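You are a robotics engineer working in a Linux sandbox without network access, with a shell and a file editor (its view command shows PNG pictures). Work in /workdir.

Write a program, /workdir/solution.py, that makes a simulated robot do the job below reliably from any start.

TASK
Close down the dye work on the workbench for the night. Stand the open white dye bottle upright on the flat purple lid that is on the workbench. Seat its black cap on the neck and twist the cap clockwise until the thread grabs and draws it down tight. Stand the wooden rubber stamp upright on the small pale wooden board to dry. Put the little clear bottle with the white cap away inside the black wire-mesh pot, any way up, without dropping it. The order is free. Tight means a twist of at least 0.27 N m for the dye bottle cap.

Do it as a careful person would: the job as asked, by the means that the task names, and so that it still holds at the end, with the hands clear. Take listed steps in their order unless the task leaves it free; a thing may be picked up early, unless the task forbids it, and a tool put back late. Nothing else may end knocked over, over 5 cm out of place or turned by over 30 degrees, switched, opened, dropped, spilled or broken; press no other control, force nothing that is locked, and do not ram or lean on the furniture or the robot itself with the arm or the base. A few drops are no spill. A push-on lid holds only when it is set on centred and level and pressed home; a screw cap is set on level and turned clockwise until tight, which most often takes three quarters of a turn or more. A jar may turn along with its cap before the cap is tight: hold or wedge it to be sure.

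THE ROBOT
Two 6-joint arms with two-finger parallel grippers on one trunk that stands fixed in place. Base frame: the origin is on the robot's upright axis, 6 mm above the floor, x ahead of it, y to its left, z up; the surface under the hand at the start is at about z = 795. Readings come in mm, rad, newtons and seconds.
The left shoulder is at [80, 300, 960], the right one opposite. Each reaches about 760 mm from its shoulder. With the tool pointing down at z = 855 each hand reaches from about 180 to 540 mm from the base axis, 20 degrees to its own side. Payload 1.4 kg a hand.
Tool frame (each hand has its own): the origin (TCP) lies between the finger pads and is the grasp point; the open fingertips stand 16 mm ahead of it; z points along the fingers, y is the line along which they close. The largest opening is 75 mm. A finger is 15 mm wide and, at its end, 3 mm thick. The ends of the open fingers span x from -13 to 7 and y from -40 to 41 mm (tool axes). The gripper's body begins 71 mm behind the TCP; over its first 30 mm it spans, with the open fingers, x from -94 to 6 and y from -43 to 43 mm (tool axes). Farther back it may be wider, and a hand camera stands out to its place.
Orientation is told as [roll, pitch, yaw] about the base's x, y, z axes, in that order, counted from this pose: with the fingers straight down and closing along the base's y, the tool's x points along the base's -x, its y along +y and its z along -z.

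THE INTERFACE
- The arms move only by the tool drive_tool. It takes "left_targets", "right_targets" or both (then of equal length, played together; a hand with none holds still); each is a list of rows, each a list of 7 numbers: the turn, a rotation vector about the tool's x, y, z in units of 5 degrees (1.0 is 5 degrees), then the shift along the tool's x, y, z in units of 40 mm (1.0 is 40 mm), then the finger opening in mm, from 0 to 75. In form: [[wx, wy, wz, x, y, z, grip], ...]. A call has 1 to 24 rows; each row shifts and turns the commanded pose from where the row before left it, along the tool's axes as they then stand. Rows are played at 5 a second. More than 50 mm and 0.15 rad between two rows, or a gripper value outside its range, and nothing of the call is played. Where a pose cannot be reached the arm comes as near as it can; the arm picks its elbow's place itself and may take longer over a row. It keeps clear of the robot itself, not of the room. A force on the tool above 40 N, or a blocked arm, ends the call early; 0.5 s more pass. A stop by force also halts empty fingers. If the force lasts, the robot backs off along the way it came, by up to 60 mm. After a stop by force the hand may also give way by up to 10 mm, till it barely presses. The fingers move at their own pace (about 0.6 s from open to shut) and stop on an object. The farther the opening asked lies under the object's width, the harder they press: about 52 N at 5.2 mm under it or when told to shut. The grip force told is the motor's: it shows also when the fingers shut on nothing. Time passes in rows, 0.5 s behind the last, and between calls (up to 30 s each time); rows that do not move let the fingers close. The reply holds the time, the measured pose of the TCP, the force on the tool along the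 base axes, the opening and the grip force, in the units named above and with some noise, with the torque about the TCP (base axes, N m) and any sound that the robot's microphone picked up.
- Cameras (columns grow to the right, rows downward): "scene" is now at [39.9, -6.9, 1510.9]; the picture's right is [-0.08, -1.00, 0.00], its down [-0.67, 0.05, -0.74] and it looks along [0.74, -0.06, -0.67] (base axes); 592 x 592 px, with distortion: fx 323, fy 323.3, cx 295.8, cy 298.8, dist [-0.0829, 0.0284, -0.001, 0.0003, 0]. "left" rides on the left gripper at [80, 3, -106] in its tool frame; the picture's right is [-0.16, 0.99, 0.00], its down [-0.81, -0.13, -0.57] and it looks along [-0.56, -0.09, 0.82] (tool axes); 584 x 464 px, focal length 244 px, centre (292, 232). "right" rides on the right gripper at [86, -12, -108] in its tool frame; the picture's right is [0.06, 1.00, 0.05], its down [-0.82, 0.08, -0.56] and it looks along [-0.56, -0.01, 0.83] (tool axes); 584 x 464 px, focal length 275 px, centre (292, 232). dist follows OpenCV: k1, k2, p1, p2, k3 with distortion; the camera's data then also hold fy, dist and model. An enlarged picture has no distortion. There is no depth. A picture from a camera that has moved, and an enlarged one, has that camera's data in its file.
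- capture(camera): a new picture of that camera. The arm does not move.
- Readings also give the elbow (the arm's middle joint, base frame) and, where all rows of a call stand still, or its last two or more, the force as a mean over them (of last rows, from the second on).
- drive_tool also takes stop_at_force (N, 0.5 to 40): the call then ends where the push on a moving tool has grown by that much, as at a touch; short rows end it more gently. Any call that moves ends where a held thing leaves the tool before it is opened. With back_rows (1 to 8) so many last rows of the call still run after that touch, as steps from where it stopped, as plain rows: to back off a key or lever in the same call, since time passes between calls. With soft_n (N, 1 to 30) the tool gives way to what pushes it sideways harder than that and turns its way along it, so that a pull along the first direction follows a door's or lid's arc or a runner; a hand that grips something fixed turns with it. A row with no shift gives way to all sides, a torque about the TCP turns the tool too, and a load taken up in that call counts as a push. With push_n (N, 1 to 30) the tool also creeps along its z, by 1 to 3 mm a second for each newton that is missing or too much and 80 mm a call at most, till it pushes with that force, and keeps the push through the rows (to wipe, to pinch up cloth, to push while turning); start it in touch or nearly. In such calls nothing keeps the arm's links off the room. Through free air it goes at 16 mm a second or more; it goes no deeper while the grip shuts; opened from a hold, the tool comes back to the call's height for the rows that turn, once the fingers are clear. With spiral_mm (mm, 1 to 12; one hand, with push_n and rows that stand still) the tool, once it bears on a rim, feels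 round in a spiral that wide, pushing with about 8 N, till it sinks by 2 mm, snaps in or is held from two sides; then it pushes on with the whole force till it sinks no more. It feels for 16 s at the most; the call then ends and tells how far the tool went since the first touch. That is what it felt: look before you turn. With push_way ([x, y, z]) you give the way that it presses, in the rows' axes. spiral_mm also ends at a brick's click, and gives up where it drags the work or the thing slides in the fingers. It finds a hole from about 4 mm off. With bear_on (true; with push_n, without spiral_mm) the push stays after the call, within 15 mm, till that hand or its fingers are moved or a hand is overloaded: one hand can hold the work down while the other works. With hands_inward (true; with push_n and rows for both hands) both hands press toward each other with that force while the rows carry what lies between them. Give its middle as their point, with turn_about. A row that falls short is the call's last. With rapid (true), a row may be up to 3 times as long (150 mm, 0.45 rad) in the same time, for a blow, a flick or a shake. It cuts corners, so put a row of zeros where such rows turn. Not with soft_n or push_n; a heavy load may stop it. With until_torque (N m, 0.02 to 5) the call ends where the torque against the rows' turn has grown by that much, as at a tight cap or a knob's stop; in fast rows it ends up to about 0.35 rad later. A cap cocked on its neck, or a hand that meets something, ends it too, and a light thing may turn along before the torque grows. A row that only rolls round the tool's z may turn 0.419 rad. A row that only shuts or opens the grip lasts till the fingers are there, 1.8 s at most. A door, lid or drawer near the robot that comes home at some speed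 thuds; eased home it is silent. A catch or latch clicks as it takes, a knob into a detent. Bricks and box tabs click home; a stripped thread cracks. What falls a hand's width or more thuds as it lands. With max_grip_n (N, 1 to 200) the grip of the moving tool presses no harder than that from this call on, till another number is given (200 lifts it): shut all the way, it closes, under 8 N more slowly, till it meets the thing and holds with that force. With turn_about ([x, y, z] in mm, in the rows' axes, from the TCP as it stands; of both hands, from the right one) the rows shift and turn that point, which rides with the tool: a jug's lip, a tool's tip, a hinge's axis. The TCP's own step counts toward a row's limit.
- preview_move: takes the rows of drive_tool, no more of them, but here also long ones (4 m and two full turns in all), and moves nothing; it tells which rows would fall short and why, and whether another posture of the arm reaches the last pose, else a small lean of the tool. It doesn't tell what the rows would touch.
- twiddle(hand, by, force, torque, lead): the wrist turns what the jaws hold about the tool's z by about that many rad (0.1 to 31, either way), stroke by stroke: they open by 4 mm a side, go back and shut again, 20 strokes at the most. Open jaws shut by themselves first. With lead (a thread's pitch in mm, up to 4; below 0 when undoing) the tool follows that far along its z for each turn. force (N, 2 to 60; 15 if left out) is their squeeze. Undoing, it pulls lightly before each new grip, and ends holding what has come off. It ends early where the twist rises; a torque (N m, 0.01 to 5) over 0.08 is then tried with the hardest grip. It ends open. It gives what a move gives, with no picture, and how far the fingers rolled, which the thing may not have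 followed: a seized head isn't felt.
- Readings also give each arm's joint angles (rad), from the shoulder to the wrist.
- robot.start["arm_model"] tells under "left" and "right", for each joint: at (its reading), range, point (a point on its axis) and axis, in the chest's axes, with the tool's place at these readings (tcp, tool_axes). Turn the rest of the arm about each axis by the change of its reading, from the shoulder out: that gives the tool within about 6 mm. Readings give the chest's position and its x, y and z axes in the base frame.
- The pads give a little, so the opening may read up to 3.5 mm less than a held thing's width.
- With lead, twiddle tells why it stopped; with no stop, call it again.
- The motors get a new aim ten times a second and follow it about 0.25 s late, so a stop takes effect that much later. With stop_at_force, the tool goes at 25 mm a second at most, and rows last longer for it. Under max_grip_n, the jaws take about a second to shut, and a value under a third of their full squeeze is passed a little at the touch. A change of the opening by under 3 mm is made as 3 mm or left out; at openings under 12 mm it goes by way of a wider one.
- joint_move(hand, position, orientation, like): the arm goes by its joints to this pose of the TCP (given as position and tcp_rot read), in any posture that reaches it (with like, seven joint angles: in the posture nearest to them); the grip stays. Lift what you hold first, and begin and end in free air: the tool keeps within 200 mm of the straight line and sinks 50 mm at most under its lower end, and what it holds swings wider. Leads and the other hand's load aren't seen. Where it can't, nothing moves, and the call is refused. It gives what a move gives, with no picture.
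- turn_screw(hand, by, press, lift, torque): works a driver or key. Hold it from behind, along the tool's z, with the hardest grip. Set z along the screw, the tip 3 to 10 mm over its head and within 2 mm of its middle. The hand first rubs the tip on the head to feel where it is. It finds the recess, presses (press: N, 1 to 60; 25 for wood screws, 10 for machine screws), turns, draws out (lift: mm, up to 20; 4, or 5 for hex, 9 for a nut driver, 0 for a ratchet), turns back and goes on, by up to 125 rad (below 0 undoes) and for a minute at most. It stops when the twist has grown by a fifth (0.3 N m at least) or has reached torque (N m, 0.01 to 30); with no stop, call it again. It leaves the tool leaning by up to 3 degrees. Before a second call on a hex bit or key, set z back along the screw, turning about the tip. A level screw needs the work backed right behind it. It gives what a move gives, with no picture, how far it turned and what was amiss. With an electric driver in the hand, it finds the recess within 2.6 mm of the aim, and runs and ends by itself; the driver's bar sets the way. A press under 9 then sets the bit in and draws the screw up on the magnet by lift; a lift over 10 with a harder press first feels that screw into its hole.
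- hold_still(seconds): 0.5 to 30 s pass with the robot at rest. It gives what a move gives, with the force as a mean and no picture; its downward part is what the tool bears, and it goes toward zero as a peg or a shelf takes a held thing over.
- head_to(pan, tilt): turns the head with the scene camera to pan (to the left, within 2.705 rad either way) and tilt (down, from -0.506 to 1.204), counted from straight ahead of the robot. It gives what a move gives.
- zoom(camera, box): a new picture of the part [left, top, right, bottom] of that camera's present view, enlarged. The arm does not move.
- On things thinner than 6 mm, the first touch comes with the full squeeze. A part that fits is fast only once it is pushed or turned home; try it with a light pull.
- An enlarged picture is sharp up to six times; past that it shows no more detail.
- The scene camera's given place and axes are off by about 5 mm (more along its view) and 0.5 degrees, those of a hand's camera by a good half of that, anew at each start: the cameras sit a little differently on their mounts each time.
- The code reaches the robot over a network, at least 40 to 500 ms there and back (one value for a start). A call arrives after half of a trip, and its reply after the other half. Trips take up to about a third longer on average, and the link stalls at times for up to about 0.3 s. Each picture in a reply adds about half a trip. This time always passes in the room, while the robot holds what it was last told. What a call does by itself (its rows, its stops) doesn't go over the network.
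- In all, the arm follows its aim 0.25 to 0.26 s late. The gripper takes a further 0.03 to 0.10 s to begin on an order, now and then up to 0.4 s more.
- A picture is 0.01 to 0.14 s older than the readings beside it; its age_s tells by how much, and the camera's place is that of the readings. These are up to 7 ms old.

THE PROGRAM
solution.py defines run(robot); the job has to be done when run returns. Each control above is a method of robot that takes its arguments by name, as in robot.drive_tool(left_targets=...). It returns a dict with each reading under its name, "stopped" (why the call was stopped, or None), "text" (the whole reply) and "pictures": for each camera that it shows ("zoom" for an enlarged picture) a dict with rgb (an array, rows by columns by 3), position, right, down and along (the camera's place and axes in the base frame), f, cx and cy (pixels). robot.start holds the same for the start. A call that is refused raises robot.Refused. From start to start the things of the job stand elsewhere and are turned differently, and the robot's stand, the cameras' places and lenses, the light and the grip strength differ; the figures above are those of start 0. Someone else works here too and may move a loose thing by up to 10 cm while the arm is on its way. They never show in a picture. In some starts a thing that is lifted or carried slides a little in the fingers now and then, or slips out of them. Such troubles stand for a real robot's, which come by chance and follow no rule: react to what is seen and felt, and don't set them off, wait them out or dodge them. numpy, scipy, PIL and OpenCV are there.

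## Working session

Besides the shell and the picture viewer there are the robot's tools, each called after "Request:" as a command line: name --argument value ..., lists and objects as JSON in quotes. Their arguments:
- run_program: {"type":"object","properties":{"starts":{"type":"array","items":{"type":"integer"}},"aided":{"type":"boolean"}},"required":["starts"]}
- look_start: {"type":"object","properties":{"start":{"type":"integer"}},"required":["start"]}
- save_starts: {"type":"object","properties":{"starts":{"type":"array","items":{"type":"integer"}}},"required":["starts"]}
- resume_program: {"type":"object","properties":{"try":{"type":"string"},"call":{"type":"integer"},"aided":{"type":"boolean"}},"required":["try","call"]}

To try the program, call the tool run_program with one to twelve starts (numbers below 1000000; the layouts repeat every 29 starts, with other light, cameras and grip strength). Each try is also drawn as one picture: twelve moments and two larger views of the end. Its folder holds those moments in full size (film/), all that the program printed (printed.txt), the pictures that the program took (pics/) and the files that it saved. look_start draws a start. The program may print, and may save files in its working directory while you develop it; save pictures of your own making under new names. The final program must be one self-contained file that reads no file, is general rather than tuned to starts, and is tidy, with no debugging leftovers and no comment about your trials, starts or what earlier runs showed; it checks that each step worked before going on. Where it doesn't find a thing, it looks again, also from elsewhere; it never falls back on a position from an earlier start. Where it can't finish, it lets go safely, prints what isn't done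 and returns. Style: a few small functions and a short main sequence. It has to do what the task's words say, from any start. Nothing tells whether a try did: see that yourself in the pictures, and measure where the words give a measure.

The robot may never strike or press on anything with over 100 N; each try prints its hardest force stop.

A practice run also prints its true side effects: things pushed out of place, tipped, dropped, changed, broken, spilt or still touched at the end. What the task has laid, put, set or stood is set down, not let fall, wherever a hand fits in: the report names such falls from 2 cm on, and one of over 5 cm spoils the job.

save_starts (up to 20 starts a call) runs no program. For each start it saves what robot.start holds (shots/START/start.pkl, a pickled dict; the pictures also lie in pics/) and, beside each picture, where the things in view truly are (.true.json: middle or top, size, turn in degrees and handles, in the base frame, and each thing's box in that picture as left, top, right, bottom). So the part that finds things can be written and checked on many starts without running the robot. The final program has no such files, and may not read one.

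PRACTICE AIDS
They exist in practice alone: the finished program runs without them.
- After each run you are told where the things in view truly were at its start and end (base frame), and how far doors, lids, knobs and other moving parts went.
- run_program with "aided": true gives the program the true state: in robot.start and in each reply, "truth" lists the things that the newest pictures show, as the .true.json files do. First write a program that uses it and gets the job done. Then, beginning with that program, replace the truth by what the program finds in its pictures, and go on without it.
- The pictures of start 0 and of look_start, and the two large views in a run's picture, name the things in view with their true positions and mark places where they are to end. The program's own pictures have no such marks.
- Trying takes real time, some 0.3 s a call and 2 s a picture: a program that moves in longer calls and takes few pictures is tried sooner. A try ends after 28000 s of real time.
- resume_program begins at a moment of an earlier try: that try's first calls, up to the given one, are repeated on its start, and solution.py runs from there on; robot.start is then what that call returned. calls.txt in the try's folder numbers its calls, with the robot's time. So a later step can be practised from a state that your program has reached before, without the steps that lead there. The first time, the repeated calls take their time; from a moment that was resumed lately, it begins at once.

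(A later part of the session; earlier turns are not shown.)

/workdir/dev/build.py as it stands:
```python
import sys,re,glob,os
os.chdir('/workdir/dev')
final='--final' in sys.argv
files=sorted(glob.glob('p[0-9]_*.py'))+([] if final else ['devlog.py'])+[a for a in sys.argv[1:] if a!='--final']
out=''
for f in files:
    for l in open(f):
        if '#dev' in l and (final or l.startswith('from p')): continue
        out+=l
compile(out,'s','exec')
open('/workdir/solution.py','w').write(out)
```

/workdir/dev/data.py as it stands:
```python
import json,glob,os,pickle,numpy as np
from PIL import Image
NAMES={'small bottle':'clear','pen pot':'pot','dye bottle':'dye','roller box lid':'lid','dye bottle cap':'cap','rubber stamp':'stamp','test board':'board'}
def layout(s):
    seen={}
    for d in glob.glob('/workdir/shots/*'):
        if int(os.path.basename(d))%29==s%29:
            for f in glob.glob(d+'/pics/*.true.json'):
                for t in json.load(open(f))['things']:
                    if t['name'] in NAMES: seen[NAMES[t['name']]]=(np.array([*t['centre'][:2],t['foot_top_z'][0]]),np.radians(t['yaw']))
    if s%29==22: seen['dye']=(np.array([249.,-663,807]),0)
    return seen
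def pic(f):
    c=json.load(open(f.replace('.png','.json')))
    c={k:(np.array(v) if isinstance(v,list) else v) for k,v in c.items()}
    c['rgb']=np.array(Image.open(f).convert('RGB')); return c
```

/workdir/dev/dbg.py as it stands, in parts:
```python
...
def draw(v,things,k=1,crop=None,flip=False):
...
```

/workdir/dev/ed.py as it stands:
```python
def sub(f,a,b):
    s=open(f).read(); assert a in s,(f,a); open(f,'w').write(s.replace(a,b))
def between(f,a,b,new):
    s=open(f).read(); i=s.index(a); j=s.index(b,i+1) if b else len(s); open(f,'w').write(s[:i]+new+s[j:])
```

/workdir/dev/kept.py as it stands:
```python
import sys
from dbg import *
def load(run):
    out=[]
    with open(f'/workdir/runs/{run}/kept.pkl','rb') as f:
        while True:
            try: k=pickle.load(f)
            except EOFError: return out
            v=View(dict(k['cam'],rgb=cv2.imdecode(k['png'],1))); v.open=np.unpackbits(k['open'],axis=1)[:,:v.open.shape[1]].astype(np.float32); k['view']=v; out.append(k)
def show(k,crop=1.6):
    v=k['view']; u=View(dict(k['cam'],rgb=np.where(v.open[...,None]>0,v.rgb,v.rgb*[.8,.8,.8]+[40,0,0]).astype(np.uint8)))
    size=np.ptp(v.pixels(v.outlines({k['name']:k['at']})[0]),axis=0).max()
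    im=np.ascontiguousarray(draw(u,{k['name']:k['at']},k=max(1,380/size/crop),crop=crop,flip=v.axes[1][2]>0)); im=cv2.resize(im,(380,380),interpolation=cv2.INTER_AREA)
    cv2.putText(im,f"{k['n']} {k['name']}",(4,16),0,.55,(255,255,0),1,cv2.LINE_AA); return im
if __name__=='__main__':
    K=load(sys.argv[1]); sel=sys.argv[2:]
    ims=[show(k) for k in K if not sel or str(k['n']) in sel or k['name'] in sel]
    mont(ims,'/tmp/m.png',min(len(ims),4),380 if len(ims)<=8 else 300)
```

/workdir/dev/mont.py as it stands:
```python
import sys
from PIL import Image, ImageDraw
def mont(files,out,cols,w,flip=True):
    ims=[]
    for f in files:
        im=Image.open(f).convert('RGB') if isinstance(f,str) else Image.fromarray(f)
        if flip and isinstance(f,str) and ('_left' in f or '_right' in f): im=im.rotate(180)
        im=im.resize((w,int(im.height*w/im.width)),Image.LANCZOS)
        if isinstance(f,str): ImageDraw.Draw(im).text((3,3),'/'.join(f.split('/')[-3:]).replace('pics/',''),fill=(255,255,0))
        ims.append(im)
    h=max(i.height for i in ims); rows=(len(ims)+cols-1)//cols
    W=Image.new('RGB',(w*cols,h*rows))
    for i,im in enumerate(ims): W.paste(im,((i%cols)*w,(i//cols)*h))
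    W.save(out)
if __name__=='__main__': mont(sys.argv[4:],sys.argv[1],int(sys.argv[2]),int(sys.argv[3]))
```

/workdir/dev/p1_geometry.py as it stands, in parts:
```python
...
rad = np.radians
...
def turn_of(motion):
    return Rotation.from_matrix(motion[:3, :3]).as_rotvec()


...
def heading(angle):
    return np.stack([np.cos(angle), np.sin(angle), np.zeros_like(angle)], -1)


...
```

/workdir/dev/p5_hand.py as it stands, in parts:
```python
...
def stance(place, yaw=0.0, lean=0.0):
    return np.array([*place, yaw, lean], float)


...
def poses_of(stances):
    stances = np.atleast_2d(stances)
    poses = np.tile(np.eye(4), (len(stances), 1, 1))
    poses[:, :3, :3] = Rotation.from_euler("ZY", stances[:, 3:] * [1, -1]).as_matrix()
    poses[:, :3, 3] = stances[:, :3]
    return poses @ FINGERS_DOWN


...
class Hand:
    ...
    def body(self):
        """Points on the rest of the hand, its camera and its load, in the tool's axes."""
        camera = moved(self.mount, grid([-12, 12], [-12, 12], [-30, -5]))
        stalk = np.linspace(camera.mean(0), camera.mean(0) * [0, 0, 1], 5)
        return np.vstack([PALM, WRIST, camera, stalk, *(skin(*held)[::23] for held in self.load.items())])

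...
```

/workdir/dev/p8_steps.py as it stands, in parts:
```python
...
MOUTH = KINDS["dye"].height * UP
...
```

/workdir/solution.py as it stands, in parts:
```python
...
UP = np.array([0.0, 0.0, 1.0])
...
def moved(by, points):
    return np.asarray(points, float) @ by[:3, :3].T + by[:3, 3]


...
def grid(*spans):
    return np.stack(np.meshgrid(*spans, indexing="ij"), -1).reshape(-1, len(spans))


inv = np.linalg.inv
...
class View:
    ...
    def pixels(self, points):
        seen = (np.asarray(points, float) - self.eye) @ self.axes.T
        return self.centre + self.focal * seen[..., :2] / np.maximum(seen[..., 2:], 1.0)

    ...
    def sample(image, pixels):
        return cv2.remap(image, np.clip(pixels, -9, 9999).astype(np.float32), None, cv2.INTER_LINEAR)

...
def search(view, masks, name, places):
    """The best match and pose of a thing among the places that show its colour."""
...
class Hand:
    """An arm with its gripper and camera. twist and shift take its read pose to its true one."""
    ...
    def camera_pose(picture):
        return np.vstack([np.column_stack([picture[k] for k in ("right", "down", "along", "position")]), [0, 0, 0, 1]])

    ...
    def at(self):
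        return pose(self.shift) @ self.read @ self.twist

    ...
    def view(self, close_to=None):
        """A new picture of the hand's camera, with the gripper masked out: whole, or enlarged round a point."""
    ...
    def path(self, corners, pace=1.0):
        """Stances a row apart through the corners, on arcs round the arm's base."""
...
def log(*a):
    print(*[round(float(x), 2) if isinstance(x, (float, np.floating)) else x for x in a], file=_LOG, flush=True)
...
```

```bash
cd /workdir/dev; ./lg 026_start109 "PLAN|SETBACK|sight|survey|cal |TORQUE|lowered|displ|spots|out of reach|level" 330 | head -36; awk '/PLAN cap/{f=1} f{print} /SETBACK/{if(f) exit}' ../runs/026_start109/log.txt | grep -v "miss" | sed 's/  */ /g; s/\[ /[/g; s/\.0\([],]\)/\1/g; s/,//g' | cut -c1-130 | tail -14
```

```text
level 806.23 [219.7 -393.8 806.2] [62.7 -77.9 0. ]
survey False lid[365.2 -525. 0. ] board[487.4 -388.9 0. ] pot[82.1 -772.2 0. ] stamp[387.9 -347. 0. ] dye[250.4 -659.3 0. ] clear[551.4 -285.3 0. ] cap[177. -555.9 0. ]
cal left 0.64 [1.9 3.6 -3. ] [9.4 15.5 -10.1]
cal right 0.62 [-0.4 -4.6 -5. ] [-6.6 -6. 8.3]
PLAN stamp board 0.66 right [387.9 -347. 868.2] [-26.1 50. ] [487.4 -388.9 877.2] [18.3 50. ]
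sight stamp 0.58 [-4.4 -15.4 -0.2] shift [-2.2 9.4 8.4]
sight stamp 0.64 [0.6 3.6 -2.2] shift [-2.8 5.8 10.7]
displ board 0.83 0.72 [0.1 0. 0. ]
lowered 1.65
survey False lid[365.2 -525. 0. ] board[487.4 -388.9 0. ] pot[82.2 -772.2 0. ] stamp[492.8 -400. 9. ] dye[250.4 -659.3 0. ] clear[551.3 -285.2 0. ] cap[177. -555.8 0. ]
spots 2.3 [566.4 -186.6 806.2] 21372952575575.52 226.16
PLAN dye None 0.73 right [250.4 -659.3 891.2] [-62.1 53. ] [566.4 -186.6 891.2] [0.6 53. ]
sight dye 0.67 [12.9 12.2 1.3] shift [-15.7 -6.4 9.3]
sight dye 0.68 [-1.3 -0.8 -0.2] shift [-14.4 -5.6 9.6]
lowered -0.95
survey False lid[365.2 -525. 0. ] board[487.4 -388.9 0. ] pot[82.1 -772.2 0. ] stamp[492.8 -400. 9. ] dye[584. -174.3 0. ] clear[551.3 -285.2 0. ] cap[177. -555.8 0. ]
spots 1.38 [566.4 -186.6 806.2] 3.56 57.43
PLAN cap 3.56 [175.3 -552.2 823.2] [-65.4 53. ]
 #90 t182.8 r n24 [225.2 -449.6 886.8] [6.5 -52.9 -55.1] F [1.9 1.5 0.8] T [0.02 -0.05 -0.11] g 64.0 0.0 ["right hand out of reach approached as far as the arm can: row 20 (row 20: the arm would meet the robot's body; short by 12.0 mm and 0.052 rad)"]
SETBACK the right arm was stopped: out of reach
 #96 t188.0 r n5 [225. -450.2 889.2] [7.2 -53.5 -55.6] F [-0.8 -2.6 -0.6] T [-0.05 -0.04 -0.03] g 74.9 0.0 ["right hand out of reach approached as far as the arm can: row 2 (row 2: the arm would meet the robot's body; short by 8.0 mm and 0.0 rad)"]
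survey False lid[365.2 -525. 0. ] board[487.4 -388.9 0. ] pot[82.1 -772.2 0. ] stamp[492.7 -400.1 9. ] dye[584. -174.3 0. ] clear[551.4 -285.2 0. ] cap[177. -555.9 0. ]
cal left 0.63 [1.1 3.9 -2.5] [8.4 19.2 -13. ]
cal right 0.6 [-0.4 -4.5 -5.2] [-1.3 -1.1 7.6]
spots 1.33 [566.4 -186.6 806.2] 1.48 57.45
PLAN cap 1.48 [175.3 -552.2 823.2] [-65.4 50. ]
 #110 t226.5 r n24 [219.8 -454.2 890.9] [5.4 -50.9 -51.9] F [3.6 1.9 -0.9] T [-0.05 -0.09 -0.08] g 64.0 0.1 ["right hand out of reach approached as far as the arm can: row 20 (row 20: the arm would meet the robot's body; short by 19.0 mm and 0.087 rad)"]
SETBACK the right arm was stopped: out of reach
 #116 t231.6 r n5 [218.4 -452.7 891.2] [6.3 -50.8 -52.7] F [3. 0.5 -2.8] T [-0.07 -0.06 -0.01] g 74.9 0.1 ["right hand out of reach approached as far as the arm can: row 2 (row 2: the arm would meet the robot's body; short by 8.0 mm and 0.0 rad)"]
survey False lid[365.2 -525. 0. ] board[487.4 -388.8 0. ] pot[82.1 -772.2 0. ] stamp[492.8 -400.1 9. ] dye[584. -174.3 0. ] clear[551.6 -285.3 0. ] cap[177. -555.9 0. ]
cal left 0.5 [1.8 5.5 -5.4] [5.2 12.1 2.9]
cal right 0.6 [-0.3 -4.5 -5.3] [-1.2 -1.6 7.5]
PLAN clear pot 0.09 right [551.6 -285.3 951.2] [1.7 53. ] [82.1 -772.2 955.2] [-87.3 53. ]
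sight pot 0.69 [19.6 -5.2 -1.2] shift [-20.8 3.6 8.7]
sight clear 0.54 [-22.5 1.7 -3.2] shift [1.6 1.9 11.9]
sight clear 0.59 [-0.4 0.2 -0.2] shift [2. 1.7 12.1]
PLAN cap 3.56 [175.3 -552.2 823.2] [-65.4 53. ]
travel right 5.69 [145. -487. 877.]
 #90 t182.8 r n24 [225.2 -449.6 886.8] [6.5 -52.9 -55.1] F [1.9 1.5 0.8] T [0.02 -0.05 -0.11] g 64.0 0.0 ["right hand out of reach
SETBACK the right arm was stopped: out of reach
```

```bash
cd /workdir/dev; ./lg 026_start111 "PLAN|SETBACK|sight|survey|cal |TORQUE|lowered|OFFSET|find cap" 190 | head -70; for r in ../runs/026_start*; do echo -n "$(grep -c OFFSET $r/log.txt) "; done; grep -h "sight pot" ../runs/026_*/log.txt
```

```text
 find cap 0.88
survey False lid[577.1 -77.8 0. ] board[720.6 26.2 0. ] pot[652.1 -387.6 0. ] stamp[633.8 134.8 0. ] dye[707.7 -184.8 0. ] clear[695.8 207.1 0. ] cap[582.6 -193.9 0. ]
cal left 0.61 [-0.5 2.5 -2.9] [-4.8 2.8 -7.1]
cal right 0.71 [0.1 -1.4 -3.3] [-8.8 -2.1 13. ]
PLAN stamp board 2.22 left [633.8 134.8 858.6] [19.9 65. ] [720.6 26.2 867.6] [-28.5 65. ]
sight stamp 0.51 [-0. -1.4 -1.6] shift [-4.8 4.2 -5.5]
sight stamp 0.63 [3.2 1.8 0.9] shift [-8. 2.5 -6.4]
lowered 4.22
 find cap 0.88
 refind cap 0.88
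survey False lid[577. -77.8 0. ] board[720.6 26.2 0. ] pot[652.1 -387.6 0. ] stamp[724.4 26.4 9. ] dye[707.7 -184.8 0. ] clear[695.9 207.2 0. ] cap[582.6 -194. 0. ]
PLAN dye None 0.03 right [707.7 -184.8 881.6] [10.1 56. ] [535.6 -144.7 881.6] [18.1 56. ]
sight dye 0.7 [0.8 -2.3 4. ] shift [-9.6 0.3 9. ]
sight dye 0.74 [0.1 -0.3 0.3] shift [-9.7 0.6 8.7]
lowered -0.16
 find cap 0.35
 refind cap 0.45
survey False lid[577.1 -77.5 0. ] board[720.6 26.2 0. ] pot[652.1 -387.6 0. ] stamp[724.6 26.4 9. ] dye[539.6 -149. 0. ] clear[695.8 207.1 0. ]
SETBACK the cap is not to be seen
 find cap 0.35
survey False lid[577.1 -77.5 0. ] board[720.6 26.2 0. ] pot[652.1 -387.6 0. ] stamp[724.5 26.4 9. ] dye[539.6 -149. 0. ] clear[695.9 207.1 0. ]
cal left 0.6 [-0.4 2.5 -2.7] [-3.6 3.9 -7.8]
 find cap 0.36
cal left 0.6 [-0.6 2.3 -2.9] [-3.9 5.8 -9.9]
 find cap 0.47
cal right 0.64 [0.5 -2. -3.3] [-11. 0. 8.9]
 find cap 0.87
PLAN cap 400.69 [581.5 -197.5 813.6] [71.5 53. ]
sight cap 0.84 [-5.2 10.7 8. ] shift [-5.8 -10.7 0.9]
sight cap 0.83 [0.4 -2.9 -1.7] shift [-6.3 -7.8 2.7]
sight dye 0.69 [-2.8 11.3 3.9] shift [-1. -5.5 -13.8]
OFFSET 0.75 0.67 [0.3 -7.7 21.8] true False yaw 64.72 corr [3.9 5.3 -3.4]
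OFFSET 0.73 0.64 [-0.1 -0.6 7.4] true False yaw 64.94 corr [-0.1 -0.1 -0.1]
OFFSET 0.76 0.63 [0.2 4. -0.8] true False yaw 64.77 corr [0.3 0.3 -0.2]
OFFSET 0.72 0.63 [1.5 1.5 -0.6] true False yaw 64.96 corr [0.6 -1.3 0.1]
OFFSET 0.71 0.63 [1.2 -0.2 -0.3] true False yaw 65.17 corr [0.3 -0.7 -0.3]
OFFSET 0.74 0.62 [1.2 0.4 -0.5] true False yaw 65.25 corr [-0.1 -0.2 -0. ]
OFFSET 0.78 0.63 [0.6 2.8 -0.6] true False yaw 65.21 corr [0. -0.2 0.1]
OFFSET 0.71 0.63 [-0.1 0.1 -0.6] true False yaw 65.62 corr [-0.2 -0.5 0.2]
OFFSET 0.69 0.64 [-1.1 -0.1 -0.4] true False yaw 65.62 corr [0.1 0.2 -0.1]
OFFSET 0.76 0.62 [0.1 0.9 -0.7] true False yaw 65.62 corr [0.1 -0.1 0.1]
OFFSET 0.75 0.64 [-1.3 -0.2 -0.7] true False yaw 65.62 corr [-0.1 0. 0. ]
OFFSET 0.74 0.65 [-0.1 -0.8 -0.8] true False yaw 65.65 corr [0.1 0.1 0. ]
OFFSET 0.73 0.63 [-0.3 -1.6 -0.7] true False yaw 65.65 corr [-0.1 0. -0.1]
OFFSET 0.71 0.65 [-0.3 -1.7 -0.7] true False yaw 65.69 corr [-0.1 0.6 0. ]
SETBACK the cap does not go onto the neck
 find cap 0.51
 refind cap 0.51
survey False lid[578.3 -71.3 0. ] board[720.6 26.2 0. ] pot[652.1 -387.6 0. ] stamp[724.5 26.4 9. ] dye[539.8 -138. 0. ] clear[695.8 207.1 0. ] cap[590.7 -188.4 0. ]
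cal left 0.55 [-0.4 2.4 -2.7] [-4.4 4.1 -8.7]
cal right 0.65 [0.4 -2. -3.4] [-11. 0.1 9.2]
PLAN clear None 0.01 left [695.8 207.1 941.6] [-8.3 56. ] [564.7 59.5 941.6] [-25.5 56. ]
sight clear 0.49 [4. 4. 2.2] shift [-8.4 0.1 -10.9]
sight clear 0.48 [-1.6 0.2 0. ] shift [-6.9 -0.1 -11. ]
lowered 0.08
 find cap 0.51
 refind cap 0.51
survey False lid[578.3 -71.3 0. ] board[720.5 26.6 0. ] pot[652. -387.6 0. ] stamp[724.5 26.5 9. ] dye[539.8 -138. 0. ] clear[575.7 62. 0. ] cap[590.7 -188.5 0. ]
PLAN clear pot 0.05 right [575.7 62. 941.6] [35.1 59. ] [652. -387.6 945.6] [-8.4 59. ]
sight pot 0.73 [-4.2 1.5 -1.1] shift [-6.8 -1.5 10.3]
sight clear 0.54 [5.6 -3.7 3.9] shift [-12.4 2.2 6.4]
sight clear 0.57 [1.5 -1.4 -0.3] shift [-13.9 3.6 6.7]
lowered 1.36
 find cap 0.51
 refind cap 0.51
survey False lid[578.4 -71.3 0. ] board[720.6 26.2 0. ] pot[652.1 -387.7 0. ] stamp[724.5 26.4 9. ] dye[539.8 -138. 0. ] clear[655.8 -389. 4. ] cap[590.8 -188.4 0. ]
PLAN cap 334.57 [589.5 -192.2 813.6] [71.9 53. ]
sight cap 0.85 [-0.7 9.4 9.3] shift [-6.1 -10.9 1. ]
sight cap 0.83 [0. -2.6 -2.3] shift [-6.1 -8.3 3.4]
sight dye 0.67 [-9.8 -0.8 2.5] shift [2.9 0.7 -13.4]
3 0 4 17 11 3 3 3 6 4 sight pot 0.72 [ 2.2 -1.7 -4.1] shift [ 1.5 -4.1 -1.7]
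sight pot 0.69 [19.6 -5.2 -1.2] shift [-20.8   3.6   8.7]
sight pot 0.74 [ 2.6 -1.2 -5. ] shift [  0.3   2.1 -10. ]
sight pot 0.73 [-4.2  1.5 -1.1] shift [-6.8 -1.5 10.3]
sight pot 0.76 [ 4.1 -3.5 -3.1] shift [-3.6 11.   0.9]
sight pot 0.78 [ 2.9  0.  -1.2] shift [4.6 1.8 3.6]
sight pot 0.75 [ 4.2 -3.8 -3.2] shift [-2.6 -0.4  0.8]
sight pot 0.81 [-13.3  -3.4   4. ] shift [ -0.2  -3.2 -15. ]
sight pot 0.82 [ 4.5  0.7 -2.7] shift [-6.7  0.8  4.2]
sight pot 0.81 [15.6  2.   4.5] shift [ -2.  -15.3  -3.2]
```

```bash
cd /workdir/dev; ./lg 026_start111 "spots"; ./lg 026_start111 "OFFSET" 60| tail -3; ./lg 026_start113 "OFFSET" 45; ./lg 026_start127 "OFFSET" 45; awk '/CHECKPOINT over/{f=1} f{print} /SETBACK/{if(f) exit}' ../runs/026_start111/log.txt | sed 's/  */ /g; s/\[ /[/g; s/\.0\([],]\)/\1/g; s/,//g; s/ T \[.*//; s/miss.*lead/lead/; s/true F.*//' | paste -s -d' ' | sed 's/#/\n#/g' | cut -c1-130 | sed -n 5,36p; cat t12.py
```

```text
spots 334.39 [535.6 -144.7 796.6] 10686708527076.89 216.05
spots 325.98 [535.6 -144.7 796.6] 400.69 46.25
spots 146.27 [531.2 -224.6 796.6] 334.57 45.81
OFFSET 0.68 0.65 [2.2 -0.6 20.5] true False yaw 65.56 corr [
OFFSET 0.78 0.65 [-1.4 -1.5 7.5] true False yaw 65.61 corr [
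OFFSET 0.65 0.69 [-0.5 -0.1 -9.4] true False yaw 65.64 corr 
OFFSET 0.76 0.69 [-10.4 -6.9 18.6] true False
OFFSET 0.79 0.73 [0.4 -1.4 4.4] true False ya
OFFSET 0.72 0.71 [0.7 0.5 -0.1] true False ya
OFFSET 0.76 0.68 [1. 1. 0.1] true False yaw 5
OFFSET 0.74 0.69 [1. 0.6 0.1] true False yaw 
OFFSET 0.75 0.69 [0.9 0.8 0.2] true False yaw
OFFSET 0.73 0.69 [1.2 0.5 0.1] true False yaw
OFFSET 0.75 0.69 [1. 0.6 0.2] true False yaw 
OFFSET 0.76 0.7 [0.8 0.4 0.2] true False yaw 
OFFSET 0.76 0.7 [0.9 0.8 0.2] true False yaw 
OFFSET 0.75 0.65 [-2.3 0.1 -8.6] true False y
OFFSET 0.88 0.64 [-1.6 -4.3 15. ] true False 
OFFSET 0.8 0.64 [-0.5 1.8 7.4] true False yaw
OFFSET 0.86 0.61 [1.1 2. -0. ] true False yaw
OFFSET 0.88 0.62 [1.1 2.2 -0. ] true False ya
OFFSET 0.88 0.62 [1. 2.1 0. ] true False yaw 
OFFSET 0.81 0.73 [-0.4 0.1 -9. ] true False y
#142 t235.2 r n3 [544. -135.9 952.6] [5.1 -51. 59.4] F [1.6 -0.9 1.2]  lead [0.6 0.9 -7.1]  
#143 t236.4 r n3 [544.7 -135.7 951.6] [4.9 -51.1 59.6] F [0.4 0.2 2.1]  lead [-0.3 0.5 -8.6]  
#144 t237.7 r n3 [543.7 -135.9 947.2] [5. -51. 59.5] F [1.4 -0.9 1.4]  lead [-0.1 0.2 -6.7]  
#145 t239.0 r n3 [544.5 -135.7 946.9] [4.8 -51.2 59.4] F [-2.1 -2.4 1.5]  lead [-0.7 -0.2 -8.9]  
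#146 t240.2 r n3 [544.8 -135.7 947. ] [4.7 -51.3 59.5] F [4.6 -0.2 3.9]  lead [-1.7 -0.7 -11.5]  
#147 t241.5 r n3 [545. -135.6 946.9] [4.5 -51.3 59.7] F [3.9 -0.3 3.8]  lead [-2.9 -1.3 -13.8]  
#148 zoom right OFFSET 0.76 0.63 [0.2 4. -0.8]   
#149 t243.2 r n3 [545.7 -137.3 946.7] [4. -51.5 60.3] F [2. 0.6 4. ]  lead [-3.8 -3.5 -15.8]  
#150 zoom right OFFSET 0.72 0.63 [1.5 1.5 -0.6]   
#151 t244.8 r n3 [545.8 -138. 946.8] [3.5 -51.6 60.8] F [2.1 0.6 4. ]  lead [-5.5 -4.3 -15.8]  
#152 zoom right OFFSET 0.71 0.63 [1.2 -0.2 -0.3]   
#153 t246.5 r n3 [545.8 -138.2 946.8] [3.7 -51.8 60.8] F [-1.2 0.3 2.1]  lead [-7. -3.8 -16. ]  
#154 zoom right OFFSET 0.74 0.62 [1.2 0.4 -0.5]   
#155 t248.2 r n3 [545.6 -138.4 946.8] [4.3 -51.6 60.3] F [-2.3 -0.2 1.6]  lead [-8.2 -3.9 -16. ]  
#156 zoom right OFFSET 0.78 0.63 [0.6 2.8 -0.6]   
#157 t249.8 r n3 [544.6 -139.5 946.6] [5.2 -51.6 59.9] F [-1.4 1. 2.1]  lead [-7.9 -5.5 -15.7]  
#158 zoom right OFFSET 0.71 0.63 [-0.1 0.1 -0.6]   
#159 t251.5 r n3 [544.6 -139.6 946.7] [5.2 -51.6 60. ] F [-0.5 1.5 2.6]  lead [-7.7 -5.6 -15.9]  
#160 zoom right OFFSET 0.69 0.64 [-1.1 -0.1 -0.4]   
#161 t253.2 r n3 [544.6 -139.6 946.7] [5.2 -51.6 59.9] F [-2.4 -0.4 2.2]  lead [-6.5 -5.5 -15.9]  
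#162 zoom right OFFSET 0.76 0.62 [0.1 0.9 -0.7]   
#163 t254.9 r n3 [544.6 -140.3 946.8] [5.4 -51.7 59.8] F [0.4 1.4 2.6]  lead [-6.6 -5.7 -16. ]  
#164 zoom right OFFSET 0.75 0.64 [-1.3 -0.2 -0.7]   
#165 t256.6 r n3 [544.7 -140.2 946.9] [5.3 -51.7 60. ] F [2.4 0.3 2.3]  lead [-5.3 -5.7 -16.2]  
#166 zoom right OFFSET 0.74 0.65 [-0.1 -0.8 -0.8]   
#167 t258.2 r n3 [544.7 -140.3 946.7] [5.4 -51.7 59.9] F [-2.7 0.3 3.2]  lead [-5.1 -4.8 -16. ]  
#168 zoom right OFFSET 0.73 0.63 [-0.3 -1.6 -0.7]   
#169 t259.9 r n3 [544.5 -139.8 946.7] [5.4 -51.7 59.9] F [-2.6 -0.1 1.8]  lead [-4.5 -3.7 -16.1]  
#170 zoom right OFFSET 0.71 0.65 [-0.3 -1.7 -0.7]   
#171 t261.7 r n3 [544.6 -138.5 946.6] [5.1 -51.9 60.2] F [1.1 0.4 3.9]  lead [-4.3 -3.4 -16. ] SETBACK the cap does not go onto th
from kept import *
from p8_steps import spot
K=load(sys.argv[1]); ims=[]
for a,b in zip(K,K[1:]):
    if a['n']==b['n'] and str(a['n']) in sys.argv[2:]:
        ims.append(np.ascontiguousarray(draw(a['view'],{'cap':a['at'],b['name']:b['at']},flip=True))); cv2.putText(ims[-1],str(a['n']),(4,20),0,.7,(255,255,0),1,cv2.LINE_AA)
mont(ims,'/tmp/m.png',min(len(ims),3),430)
```

```bash
cd /workdir/dev; ./lg 026_start111 "zoom right" | tr '\n' ' '; ./lg 026_start113 "zoom right" | tr '\n' ' '; python3 - <<'E'
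from kept import *
ims=[]
for run,sel in (('026_start111',(1,7,15)),('026_start113',(1,5,10))):
    K=load(run); P=[(a,b) for a,b in zip(K,K[1:]) if a['n']==b['n'] and b['name']=='neck']
    for i in sel:
        a,b=P[i]; im=np.ascontiguousarray(draw(a['view'],{'cap':a['at'],'neck':b['at']},flip=True)); cv2.putText(im,run[-3:]+' '+str(a['n']),(4,20),0,.7,(255,255,0),1,cv2.LINE_AA); ims.append(im)
        print(run,a['n'],np.degrees(a['at'][:2,2]),np.degrees(b['at'][:2,2]))
mont(ims,'/tmp/m.png',3,430)
E
```

```text
 #114 zoom right  #120 zoom right  #139 zoom right  #141 zoom right  #148 zoom right  #150 zoom right  #152 zoom right  #154 zoom right  #156 zoom right  #158 zoom right  #160 zoom right  #162 zoom right  #164 zoom right  #166 zoom right  #168 zoom right  #170 zoom right  #254 zoom right  #257 zoom right  #317 zoom right  #319 zoom right  #337 zoom right  #339 zoom right  #353 zoom right  #359 zoom right  #367 zoom right  #376 zoom right  #384 zoom right  #88 zoom right  #91 zoom right  #116 zoom right  #119 zoom right  #125 zoom right  #127 zoom right  #129 zoom right  #131 zoom right  #133 zoom right  #135 zoom right  #137 zoom right  #139 zoom right  #143 zoom right  #148 zoom right  #157 zoom right  #165 zoom right  #175 zoom right  #270 zoom right  #272 zoom right 026_start111 141 [1.26 1.27] [ 0.7 -1.6]
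026_start111 158 [-0.75  0.21] [ 0.69 -1.2 ]
026_start111 339 [2.81 1.05] [ 0.69 -1.62]
026_start113 119 [0.63 0.04] [-0.36  1.09]
026_start113 131 [-0.58 -1.49] [-0.35  1.23]
026_start113 143 [-0.04 -1.62] [0.73 0.83]
```

View /tmp/m.png

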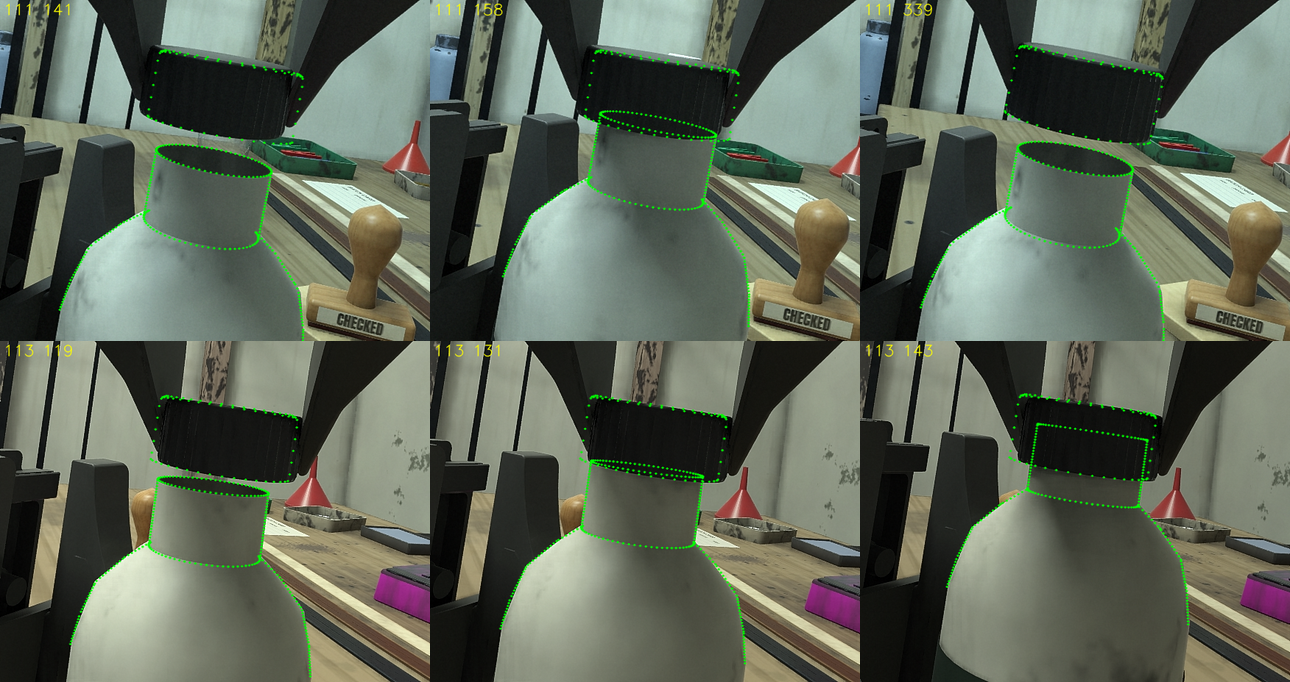

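```bash
cd /workdir/dev; grep -l spiral *.py ../runs/*/solution.py | head; cat t18.py; cat > t22.py <<'E'
from kept import *
from p8_steps import *
import re
def midline(view, at):
    step=0.2
    points=grid([6],np.arange(-20,14,1.0),np.arange(-200,201)*step).reshape(-1,401,3)
    slope=np.gradient(view.sample(view.shade,view.pixels(moved(at,points))).mean(-1),axis=1)
    rising,falling=(np.clip(sign*slope,0,0.1)*(sign*points[...,1]>12) for sign in (1,-1))
    votes=sum(map(np.convolve,rising,falling))[330:471]
    return (votes.argmax()-70)*step/2, votes.max(), np.sort(votes[np.abs(np.arange(141)-votes.argmax())>10])[-1]
for d in sorted(sum((glob.glob(f'/workdir/runs/{p}_start*') for p in sys.argv[1:]),[])):
    run=os.path.basename(d)
    if not os.path.exists(d+'/kept.pkl') or not os.path.exists(d+'/cp_over.pkl'): continue
    mount=pickle.load(open(d+'/cp_over.pkl','rb'))[-1][2][1]['mount']
    K=load(run); P=[(a,b) for a,b in zip(K,K[1:]) if a['n']==b['n'] and b['name']=='neck']
    L=[l for l in open(d+'/log.txt') if l.startswith('OFFSET')]; out=[]
    for (a,b),l in list(zip(P,L))[:4]:
        v=a['view']; at=Hand.camera_pose(a['cam'])@inv(mount); m,top,second=midline(v,at)
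        held=inv(at)@a['at']; off=a['at'][:3,3]-moved(b['at'],MOUTH); new=off+(m-held[1,3])*at[:3,1]
        t=re.search(r'true \[(.*?)\]',l); side=at[:3,1]; fw=np.cross(side,UP)
        s=f'm{m:.1f}({top/second:.1f})'
        if t: t=np.array(t[1].split(),float); s+=f' old{(off-t)@side:.1f} new{(new-t)@side:.1f} d{(new-t)@fw:.1f}'
        else: s+=f' fit{held[1,3]:.1f}'
        out.append(s)
    print(run,' | '.join(out))
E
python3 t22.py 021 023 026
```

```text
from kept import *
from p8_steps import spot, STILL, MOUTH
import glob, re
rng=np.random.default_rng(0)
for f in sorted(glob.glob('/workdir/runs/%s*/kept.pkl'%sys.argv[1])):
    run=f.split('/')[3]; lines=[l for l in open(f.replace('kept.pkl','log.txt')) for _ in range(2 if l.startswith('OFFSET') else 1) if l.startswith(('sight','displ','OFFSET','stands'))]
    K=[(l,k) for l,k in zip(lines,load(run)) if l.startswith('OFFSET')]
    for (l,a),(_,b) in zip(K[::2],K[1::2]):
        if 'true [' not in l: continue
        true=np.array(re.search(r'true \[(.*?)\]',l).group(1).split(),float)
        v=b['view']; ax=np.array([unit(v.axes[0]*[1,1,0]),unit(v.axes[2]*[1,1,0]),UP]); out=[]
        for t in range(2):
            m,at=spot(v,'neck',pose(rng.uniform(-8,8,3)*t)@b['expected'],18,.03); out+=[round(m,2),(ax@(a['at'][:3,3]-moved(at,MOUTH)-true)).round(1)]
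        print(run,a['n'],'z',true[2],'old',l.split()[1:3],(ax@(a['at'][:3,3]-moved(b['at'],MOUTH)-true)).round(1),'new',*out)
021_start27 m-7.0(nan) old0.1 new-7.6 d2.5 | m-7.0(nan) old0.2 new-7.5 d2.6 | m-7.0(nan) old0.6 new-7.1 d0.6
021_start3 m-7.0(nan) old-1.4 new-8.1 d1.3 | m-7.0(nan) old-1.6 new-6.9 d-1.4 | m-7.0(nan) old-1.5 new-8.0 d0.3 | m-7.0(nan) old-0.8 new-7.3 d0.1
021_start4 m-7.0(nan) old2.2 new-6.2 d0.8 | m-7.0(nan) old1.0 new-7.5 d0.6 | m-7.0(nan) old1.3 new-7.3 d0.7 | m-7.0(nan) old1.3 new-7.3 d-0.2
021_start7 m-7.0(nan) old-0.7 new-5.4 d-0.3 | m-7.0(nan) old-0.6 new-5.2 d-0.0 | m-7.0(nan) old-0.8 new-4.9 d-0.2
021_start8 m-7.0(nan) old-1.1 new-3.1 d2.3 | m-7.0(nan) old-3.1 new-3.9 d0.1 | m-7.0(nan) old-0.6 new-3.0 d0.9 | m-7.0(nan) old-2.9 new-3.9 d-0.4
023_start34 m-7.0(nan) old0.1 new-7.4 d1.7 | m-7.0(nan) old-0.4 new-7.7 d-0.3 | m-7.0(nan) old-0.1 new-7.6 d0.9 | m-7.0(nan) old0.5 new-7.0 d-0.0
023_start35 m-7.0(nan) old1.9 new-5.0 d-1.2 | m-7.0(nan) old0.4 new-6.2 d-0.3 | m-7.0(nan) old0.0 new-6.5 d0.4 | m-7.0(nan) old0.4 new-6.1 d0.2
023_start37 m-7.0(nan) old1.0 new-5.5 d1.7 | m-7.0(nan) old0.1 new-6.2 d0.9 | m-7.0(nan) old0.0 new-6.3 d0.7 | m-7.0(nan) old0.1 new-6.3 d0.4
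023_start38 m-7.0(nan) old-2.0 new-3.5 d2.3 | m-7.0(nan) old-1.8 new-3.2 d3.3 | m-7.0(nan) old-1.4 new-2.9 d2.8 | m-7.0(nan) old1.4 new-2.1 d1.1
023_start39 m-7.0(nan) old1.2 new-4.1 d0.8 | m-7.0(nan) old0.1 new-5.1 d0.5 | m-7.0(nan) old-0.2 new-5.5 d0.8 | m-7.0(nan) old1.1 new-4.2 d1.0
023_start40 m-7.0(nan) old-0.0 new-7.4 d0.2 | m-7.0(nan) old0.3 new-7.0 d0.1 | m-7.0(nan) old0.3 new-7.0 d-0.0
023_start41 m-7.0(nan) old0.1 new-3.4 d1.1 | m-7.0(nan) old-0.1 new-3.5 d1.3 | m-7.0(nan) old-0.0 new-3.5 d1.9 | m-7.0(nan) old0.7 new-2.7 d-0.0
023_start54 m-7.0(nan) old1.3 new-3.5 d1.2 | m-7.0(nan) old1.0 new-3.6 d1.3 | m-7.0(nan) old0.2 new-4.4 d0.7 | m-7.0(nan) old0.4 new-4.4 d0.7
026_start105 m-7.0(nan) fit0.4 | m-7.0(nan) fit0.3 | m-7.0(nan) fit0.3
026_start110 m-7.0(nan) fit1.7 | m-7.0(nan) fit-4.4 | m-7.0(nan) fit-3.3 | m-7.0(nan) fit-4.4
026_start111 m-7.0(nan) fit-5.4 | m-7.0(nan) fit-5.2 | m-7.0(nan) fit-3.1 | m-7.0(nan) fit-5.2
026_start113 m-7.0(nan) fit2.0 | m-7.0(nan) fit2.0 | m-7.0(nan) fit2.1 | m-7.0(nan) fit2.3
026_start115 m-7.0(nan) fit-2.7 | m-7.0(nan) fit-2.7 | m-7.0(nan) fit-2.8
026_start116 m-7.0(nan) fit0.9 | m-7.0(nan) fit0.8 | m-7.0(nan) fit0.9
026_start125 m-7.0(nan) fit3.2 | m-7.0(nan) fit1.6 | m-7.0(nan) fit4.2
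026_start127 m-7.0(nan) fit-0.6 | m-7.0(nan) fit-0.5 | m-7.0(nan) fit-0.6 | m-7.0(nan) fit-0.6
026_start135 m-7.0(nan) fit-0.1 | m-7.0(nan) fit0.1 | m-7.0(nan) fit-0.1 | m-7.0(nan) fit-1.6/workdir/dev/t22.py:21: RuntimeWarning: invalid value encountered in scalar divide
  s=f'm{m:.1f}({top/second:.1f})'
```

```bash
cd /workdir/dev; python3 - <<'E'
from ed import *
sub('t22.py',"points=grid([6],np.arange(-20,14,1.0),np.arange(-200,201)*step).reshape(-1,401,3)","points=grid([6],np.arange(-200,201)*step,np.arange(-20,14,1.0)).reshape(401,-1,3).transpose(1,0,2).copy()")
sub('t22.py',"[:4]","[1:3]")
E
python3 t22.py 021 023 026
```

```text
021_start27 m0.9(1.9) old0.2 new0.4 d2.6 | m0.9(1.4) old0.6 new0.8 d0.6
021_start3 m-0.3(2.6) old-1.6 new-0.2 d-1.4 | m-0.3(2.5) old-1.5 new-1.3 d0.3
021_start4 m1.2(2.9) old1.0 new0.7 d0.6 | m1.2(3.2) old1.3 new0.9 d0.7
021_start7 m-1.9(3.5) old-0.6 new-0.1 d-0.0 | m-1.9(2.6) old-0.8 new0.2 d-0.2
021_start8 m-2.6(4.1) old-3.1 new0.5 d0.1 | m-2.6(4.0) old-0.6 new1.4 d0.9
023_start34 m0.5(1.8) old-0.4 new-0.2 d-0.3 | m0.5(1.8) old-0.1 new-0.1 d0.9
023_start35 m-0.2(1.9) old0.4 new0.6 d-0.3 | m-0.2(2.1) old0.0 new0.3 d0.4
023_start37 m-0.5(4.6) old0.1 new0.3 d0.9 | m-0.5(4.6) old0.0 new0.2 d0.7
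023_start38 m-3.6(2.2) old-1.8 new0.2 d3.3 | m-3.6(2.3) old-1.4 new0.5 d2.8
023_start39 m-1.2(1.8) old0.1 new0.7 d0.5 | m-1.2(1.9) old-0.2 new0.3 d0.8
023_start40 m-0.4(2.6) old0.3 new-0.4 d0.1 | m-0.4(2.2) old0.3 new-0.4 d-0.0
023_start41 m-3.2(2.2) old-0.1 new0.3 d1.3 | m-3.2(2.2) old-0.0 new0.3 d1.9
023_start54 m-1.6(3.4) old1.0 new1.8 d1.3 | m-1.6(3.2) old0.2 new1.0 d0.7
026_start105 m0.2(3.0) fit0.3 | m0.2(2.7) fit0.3
026_start110 m-3.3(3.5) fit-4.4 | m-3.3(3.2) fit-3.3
026_start111 m-3.1(2.4) fit-5.2 | m-3.1(2.4) fit-3.1
026_start113 m0.3(2.9) fit2.0 | m0.3(2.9) fit2.1
026_start115 m-1.6(2.3) fit-2.7 | m-1.6(2.1) fit-2.8
026_start116 m0.3(2.7) fit0.8 | m0.3(2.0) fit0.9
026_start125 m2.0(2.7) fit1.6 | m2.1(2.6) fit4.2
026_start127 m-0.6(2.1) fit-0.5 | m-0.6(1.8) fit-0.6
026_start135 m0.2(1.4) fit0.1 | m0.2(1.3) fit-0.1
```

```bash
cd /workdir/dev; cat > exp7.py <<'E'


def run(robot):
    hand = Hand(robot, "right")
    out = []
    for b, z, lean, turn in [(*g, 0) for g in grid([-100, -65, -35, 0, 45], [815, 870, 920, 980], [35, 53, 70])] + [(*g,) for g in grid([-65], [815, 870], [38, 53], [-35, 35])]:
        S = np.array([stance(hand.base * [1, 1, 0] + r * heading(rad(b)) + z * UP, rad(b + turn), rad(lean)) for r in np.arange(400, 160, -10)])
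        rows, at = [], hand.aim
        for aim in poses_of(S):
            step, at = inv(at) @ aim, aim
            rows.append([*(turn_of(step) / rad(5)).tolist(), *(step[:3, 3] / 40).tolist(), 64.0])
        try: text = robot.preview_move(right_targets=rows)["text"]
        except robot.Refused as e: text = 'REFUSED ' + str(e)
        out.append((b, z, lean, turn, S, text))
    pickle.dump((out, hand.mount), open('body.pkl', 'wb'))
E
python3 build.py exp7.py
```

```text
(no output)
```

Request:
run_program --starts '[109]' --aided true

```text
start 109: the program ran to its end; ended at 17 s after 68 calls; force stops 0; side effects: none; picture: runs/027_start109/film.png
truly, at the start (base frame, mm): small bottle middle [549.0, -290.0, 881.0], turned -131.0 degrees; pen pot middle [82.0, -777.0, 856.0], turned 119.0 degrees; roller box lid middle [363.0, -529.0, 817.0], turned 57.0 degrees; rubber stamp middle [385.0, -352.0, 846.0], turned -148.0 degrees; test board middle [484.0, -392.0, 811.0], turned -171.0 degrees; bottle cap middle [549.0, -290.0, 952.0], turned -131.0 degrees; 19 mm leather strap middle [456.0, -573.0, 808.0], its own corners [[346.0, -643.0, 808.0], [127.0, -865.0, 808.0], [809.0, -310.0, 808.0], [537.0, -488.0, 808.0]], 100% lying open; 19 mm leather strap middle [487.0, -587.0, 808.0], its own corners [[356.0, -673.0, 808.0], [157.0, -879.0, 808.0], [840.0, -324.0, 808.0], [828.0, -309.0, 808.0]], 100% lying open; dye roller middle [671.0, 509.0, 828.0], turned to -0.0 degrees (shut 0.0, open 360.0); roller box middle [656.0, 527.0, 823.0], turned -52.0 degrees; roller box flap middle [647.0, 550.0, 837.0], turned to -0.0 degrees (shut 0.0, open 115.0); 19 mm leather strap middle [518.0, -601.0, 808.0], its own corners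 [[366.0, -703.0, 808.0], [187.0, -892.0, 808.0], [869.0, -336.0, 808.0], [857.0, -322.0, 808.0]], 100% lying open; 19 mm leather strap middle [638.0, 601.0, 708.0], its own corners [[538.0, 727.0, 495.0], [523.0, 715.0, 495.0], [731.0, 481.0, 492.0], [746.0, 494.0, 492.0]], 45% lying open
truly, at the end (base frame, mm): small bottle middle [549.0, -290.0, 881.0], turned -131.0 degrees; pen pot middle [82.0, -777.0, 856.0], turned 119.0 degrees; roller box lid middle [363.0, -529.0, 817.0], turned 57.0 degrees; rubber stamp middle [385.0, -352.0, 846.0], turned -148.0 degrees; test board middle [484.0, -392.0, 811.0], turned -171.0 degrees; bottle cap middle [549.0, -290.0, 952.0], turned -131.0 degrees; 19 mm leather strap middle [456.0, -573.0, 808.0], its own corners [[346.0, -643.0, 808.0], [127.0, -865.0, 808.0], [809.0, -310.0, 808.0], [537.0, -488.0, 808.0]], 100% lying open; 19 mm leather strap middle [487.0, -587.0, 808.0], its own corners [[356.0, -673.0, 808.0], [157.0, -879.0, 808.0], [840.0, -324.0, 808.0], [828.0, -309.0, 808.0]], 100% lying open; dye roller middle [671.0, 509.0, 828.0], turned to -0.0 degrees (shut 0.0, open 360.0); roller box middle [656.0, 527.0, 823.0], turned -52.0 degrees; roller box flap middle [647.0, 550.0, 837.0], turned to -0.0 degrees (shut 0.0, open 115.0); 19 mm leather strap middle [518.0, -601.0, 808.0], its own corners [[366.0, -703.0, 808.0], [187.0, -892.0, 808.0], [869.0, -336.0, 808.0], [857.0, -322.0, 808.0]], 100% lying open; 19 mm leather strap middle [638.0, 601.0, 708.0], its own corners [[538.0, 727.0, 495.0], [523.0, 715.0, 495.0], [731.0, 481.0, 492.0], [746.0, 494.0, 492.0]], 45% lying open
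truly, parts that move: dye roller turns from 0 (shut) to 360 (open) degrees: -0 at the start, -0 to -0 on the way, -0 at the end; roller box flap turns from 0 (shut) to 115 (open) degrees: -0 at the start, -0 to -0 on the way, -0 at the end
```

```bash
cd /workdir/dev; python3 build.py job.py; python3 - <<'E'
from dbg import *
from p8_steps import *
import re
out,mount=pickle.load(open('../runs/027_start109/body.pkl','rb'))
print(out[13][-1][:900])
st=pickle.load(open('/workdir/shots/1/start.pkl','rb')); print(np.round(st['arm_model']['right']['point']).tolist(), st['arm_model']['right']['range'])
E
```

```text
right hand would fall short: row 11, 12, 13, 14, 15, 16, 17, 18, 19, 20, 21, 22, 23, 24 (row 11: the arm would meet the robot's body; short by 9.0 mm and 0.0 rad; no clear posture reaches the last pose from here)
[[60.0, -300.0, -41.0], [80.0, -300.0, 0.0], [80.0, -300.0, 0.0], [199.0, -301.0, 236.0], [441.0, -302.0, 164.0], [480.0, -302.0, 90.0], [441.0, -302.0, 55.0]] [[-2.58309, 3.01942], [-1.53589, 2.05949], [0.0, 0.0], [0.03491, 3.05433], [-1.53589, 1.53589], [0.03491, 3.10669], [-2.05949, 2.05949]]
```

```bash
cd /workdir/dev; cat > t23.py <<'E'
from dbg import *
from p8_steps import *
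import re
out,mount=pickle.load(open('../runs/027_start109/body.pkl','rb'))
np.set_printoptions(precision=0,suppress=True)
line=''
for i,(b,z,lean,turn,S,text) in enumerate(out):
    m=re.search(r'\(row (\d+): (.*?); short by ([\d.]+)',text)
    if not m: s='ok'
    else:
        k=int(m[1])-1; cam=(poses_of(S[k])[0]@mount)[:3,3]
        s=f"r{400-10*k} {'body' if 'body' in m[2] else m[2][-22:]} cam{cam.astype(int).tolist()}".replace(', ',',')
    line+=f'{b:.0f} z{z:.0f} l{lean:.0f} t{turn:.0f}: {s} | '
    if i%3==2: print(line); line=''
print(line)
E
python3 t23.py
```

```text
-100 z815 l35 t0: r280 body cam[26,-441,857] | -100 z815 l53 t0: r400 body cam[6,-553,814] | -100 z815 l70 t0: r400 body cam[5,-559,772] | 
-100 z870 l35 t0: r200 body cam[40,-362,912] | -100 z870 l53 t0: r400 body cam[6,-553,869] | -100 z870 l70 t0: r400 body cam[5,-559,827] | 
-100 z920 l35 t0: r220 body cam[36,-382,962] | -100 z920 l53 t0: r400 body cam[6,-553,919] | -100 z920 l70 t0: r400 body cam[5,-559,877] | 
-100 z980 l35 t0: r170 body cam[45,-333,1022] | -100 z980 l53 t0: r220 body cam[37,-376,979] | -100 z980 l70 t0: r400 body cam[5,-559,937] | 
-65 z815 l35 t0: r290 body cam[117,-444,857] | -65 z815 l53 t0: r300 body cam[119,-447,814] | -65 z815 l70 t0: r400 body cam[164,-543,772] | 
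-65 z870 l35 t0: r200 body cam[79,-362,912] | -65 z870 l53 t0: r250 body cam[98,-402,869] | -65 z870 l70 t0: r300 (1 is at the shoulder) cam[121,-453,827] | 
-65 z920 l35 t0: r220 body cam[88,-380,962] | -65 z920 l53 t0: r220 body cam[85,-374,919] | -65 z920 l70 t0: r240 body cam[96,-398,877] | 
-65 z980 l35 t0: r170 body cam[67,-335,1022] | -65 z980 l53 t0: r220 body cam[85,-374,979] | -65 z980 l70 t0: r220 body cam[88,-380,937] | 
-35 z815 l35 t0: r280 body cam[174,-390,857] | -35 z815 l53 t0: r290 body cam[176,-392,814] | -35 z815 l70 t0: r320 (1 is at the shoulder) cam[206,-413,772] | 
-35 z870 l35 t0: r200 body cam[108,-344,912] | -35 z870 l53 t0: r220 body cam[119,-352,869] | -35 z870 l70 t0: r300 (1 is at the shoulder) cam[190,-401,827] | 
-35 z920 l35 t0: r220 body cam[124,-355,962] | -35 z920 l53 t0: r220 body cam[119,-352,919] | -35 z920 l70 t0: r210 body cam[116,-350,877] | 
-35 z980 l35 t0: r170 body cam[83,-327,1022] | -35 z980 l53 t0: r220 body cam[119,-352,979] | -35 z980 l70 t0: r220 body cam[124,-355,937] | 
0 z815 l35 t0: r250 body cam[175,-308,857] | 0 z815 l53 t0: r260 body cam[178,-308,814] | 0 z815 l70 t0: r320 (1 is at the shoulder) cam[244,-308,772] | 
0 z870 l35 t0: r200 body cam[125,-308,912] | 0 z870 l53 t0: r200 body cam[118,-308,869] | 0 z870 l70 t0: r300 (1 is at the shoulder) cam[224,-308,827] | 
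0 z920 l35 t0: r220 body cam[145,-308,962] | 0 z920 l53 t0: r220 body cam[138,-308,919] | 0 z920 l70 t0: r210 body cam[134,-308,877] | 
0 z980 l35 t0: r170 body cam[95,-308,1022] | 0 z980 l53 t0: r220 body cam[138,-308,979] | 0 z980 l70 t0: r220 body cam[144,-308,937] | 
45 z815 l35 t0: r290 body cam[175,-196,857] | 45 z815 l53 t0: r300 body cam[178,-193,814] | 45 z815 l70 t0: r320 (1 is at the shoulder) cam[196,-175,772] | 
45 z870 l35 t0: r200 body cam[112,-259,912] | 45 z870 l53 t0: r220 body cam[121,-250,869] | 45 z870 l70 t0: r300 (1 is at the shoulder) cam[182,-189,827] | 
45 z920 l35 t0: r220 body cam[126,-245,962] | 45 z920 l53 t0: r220 body cam[121,-250,919] | 45 z920 l70 t0: r210 body cam[118,-252,877] | 
45 z980 l35 t0: r170 body cam[90,-281,1022] | 45 z980 l53 t0: r220 body cam[121,-250,979] | 45 z980 l70 t0: r220 body cam[126,-245,937] | 
-65 z815 l38 t-35: r230 body cam[172,-372,850] | -65 z815 l38 t35: r230 body cam[34,-447,850] | -65 z815 l53 t-35: r230 body cam[173,-367,814] | 
-65 z815 l53 t35: r230 body cam[30,-445,814] | -65 z870 l38 t-35: ok | -65 z870 l38 t35: r180 body cam[13,-402,905] | 
-65 z870 l53 t-35: ok | -65 z870 l53 t35: r170 body cam[5,-390,869] | 
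```

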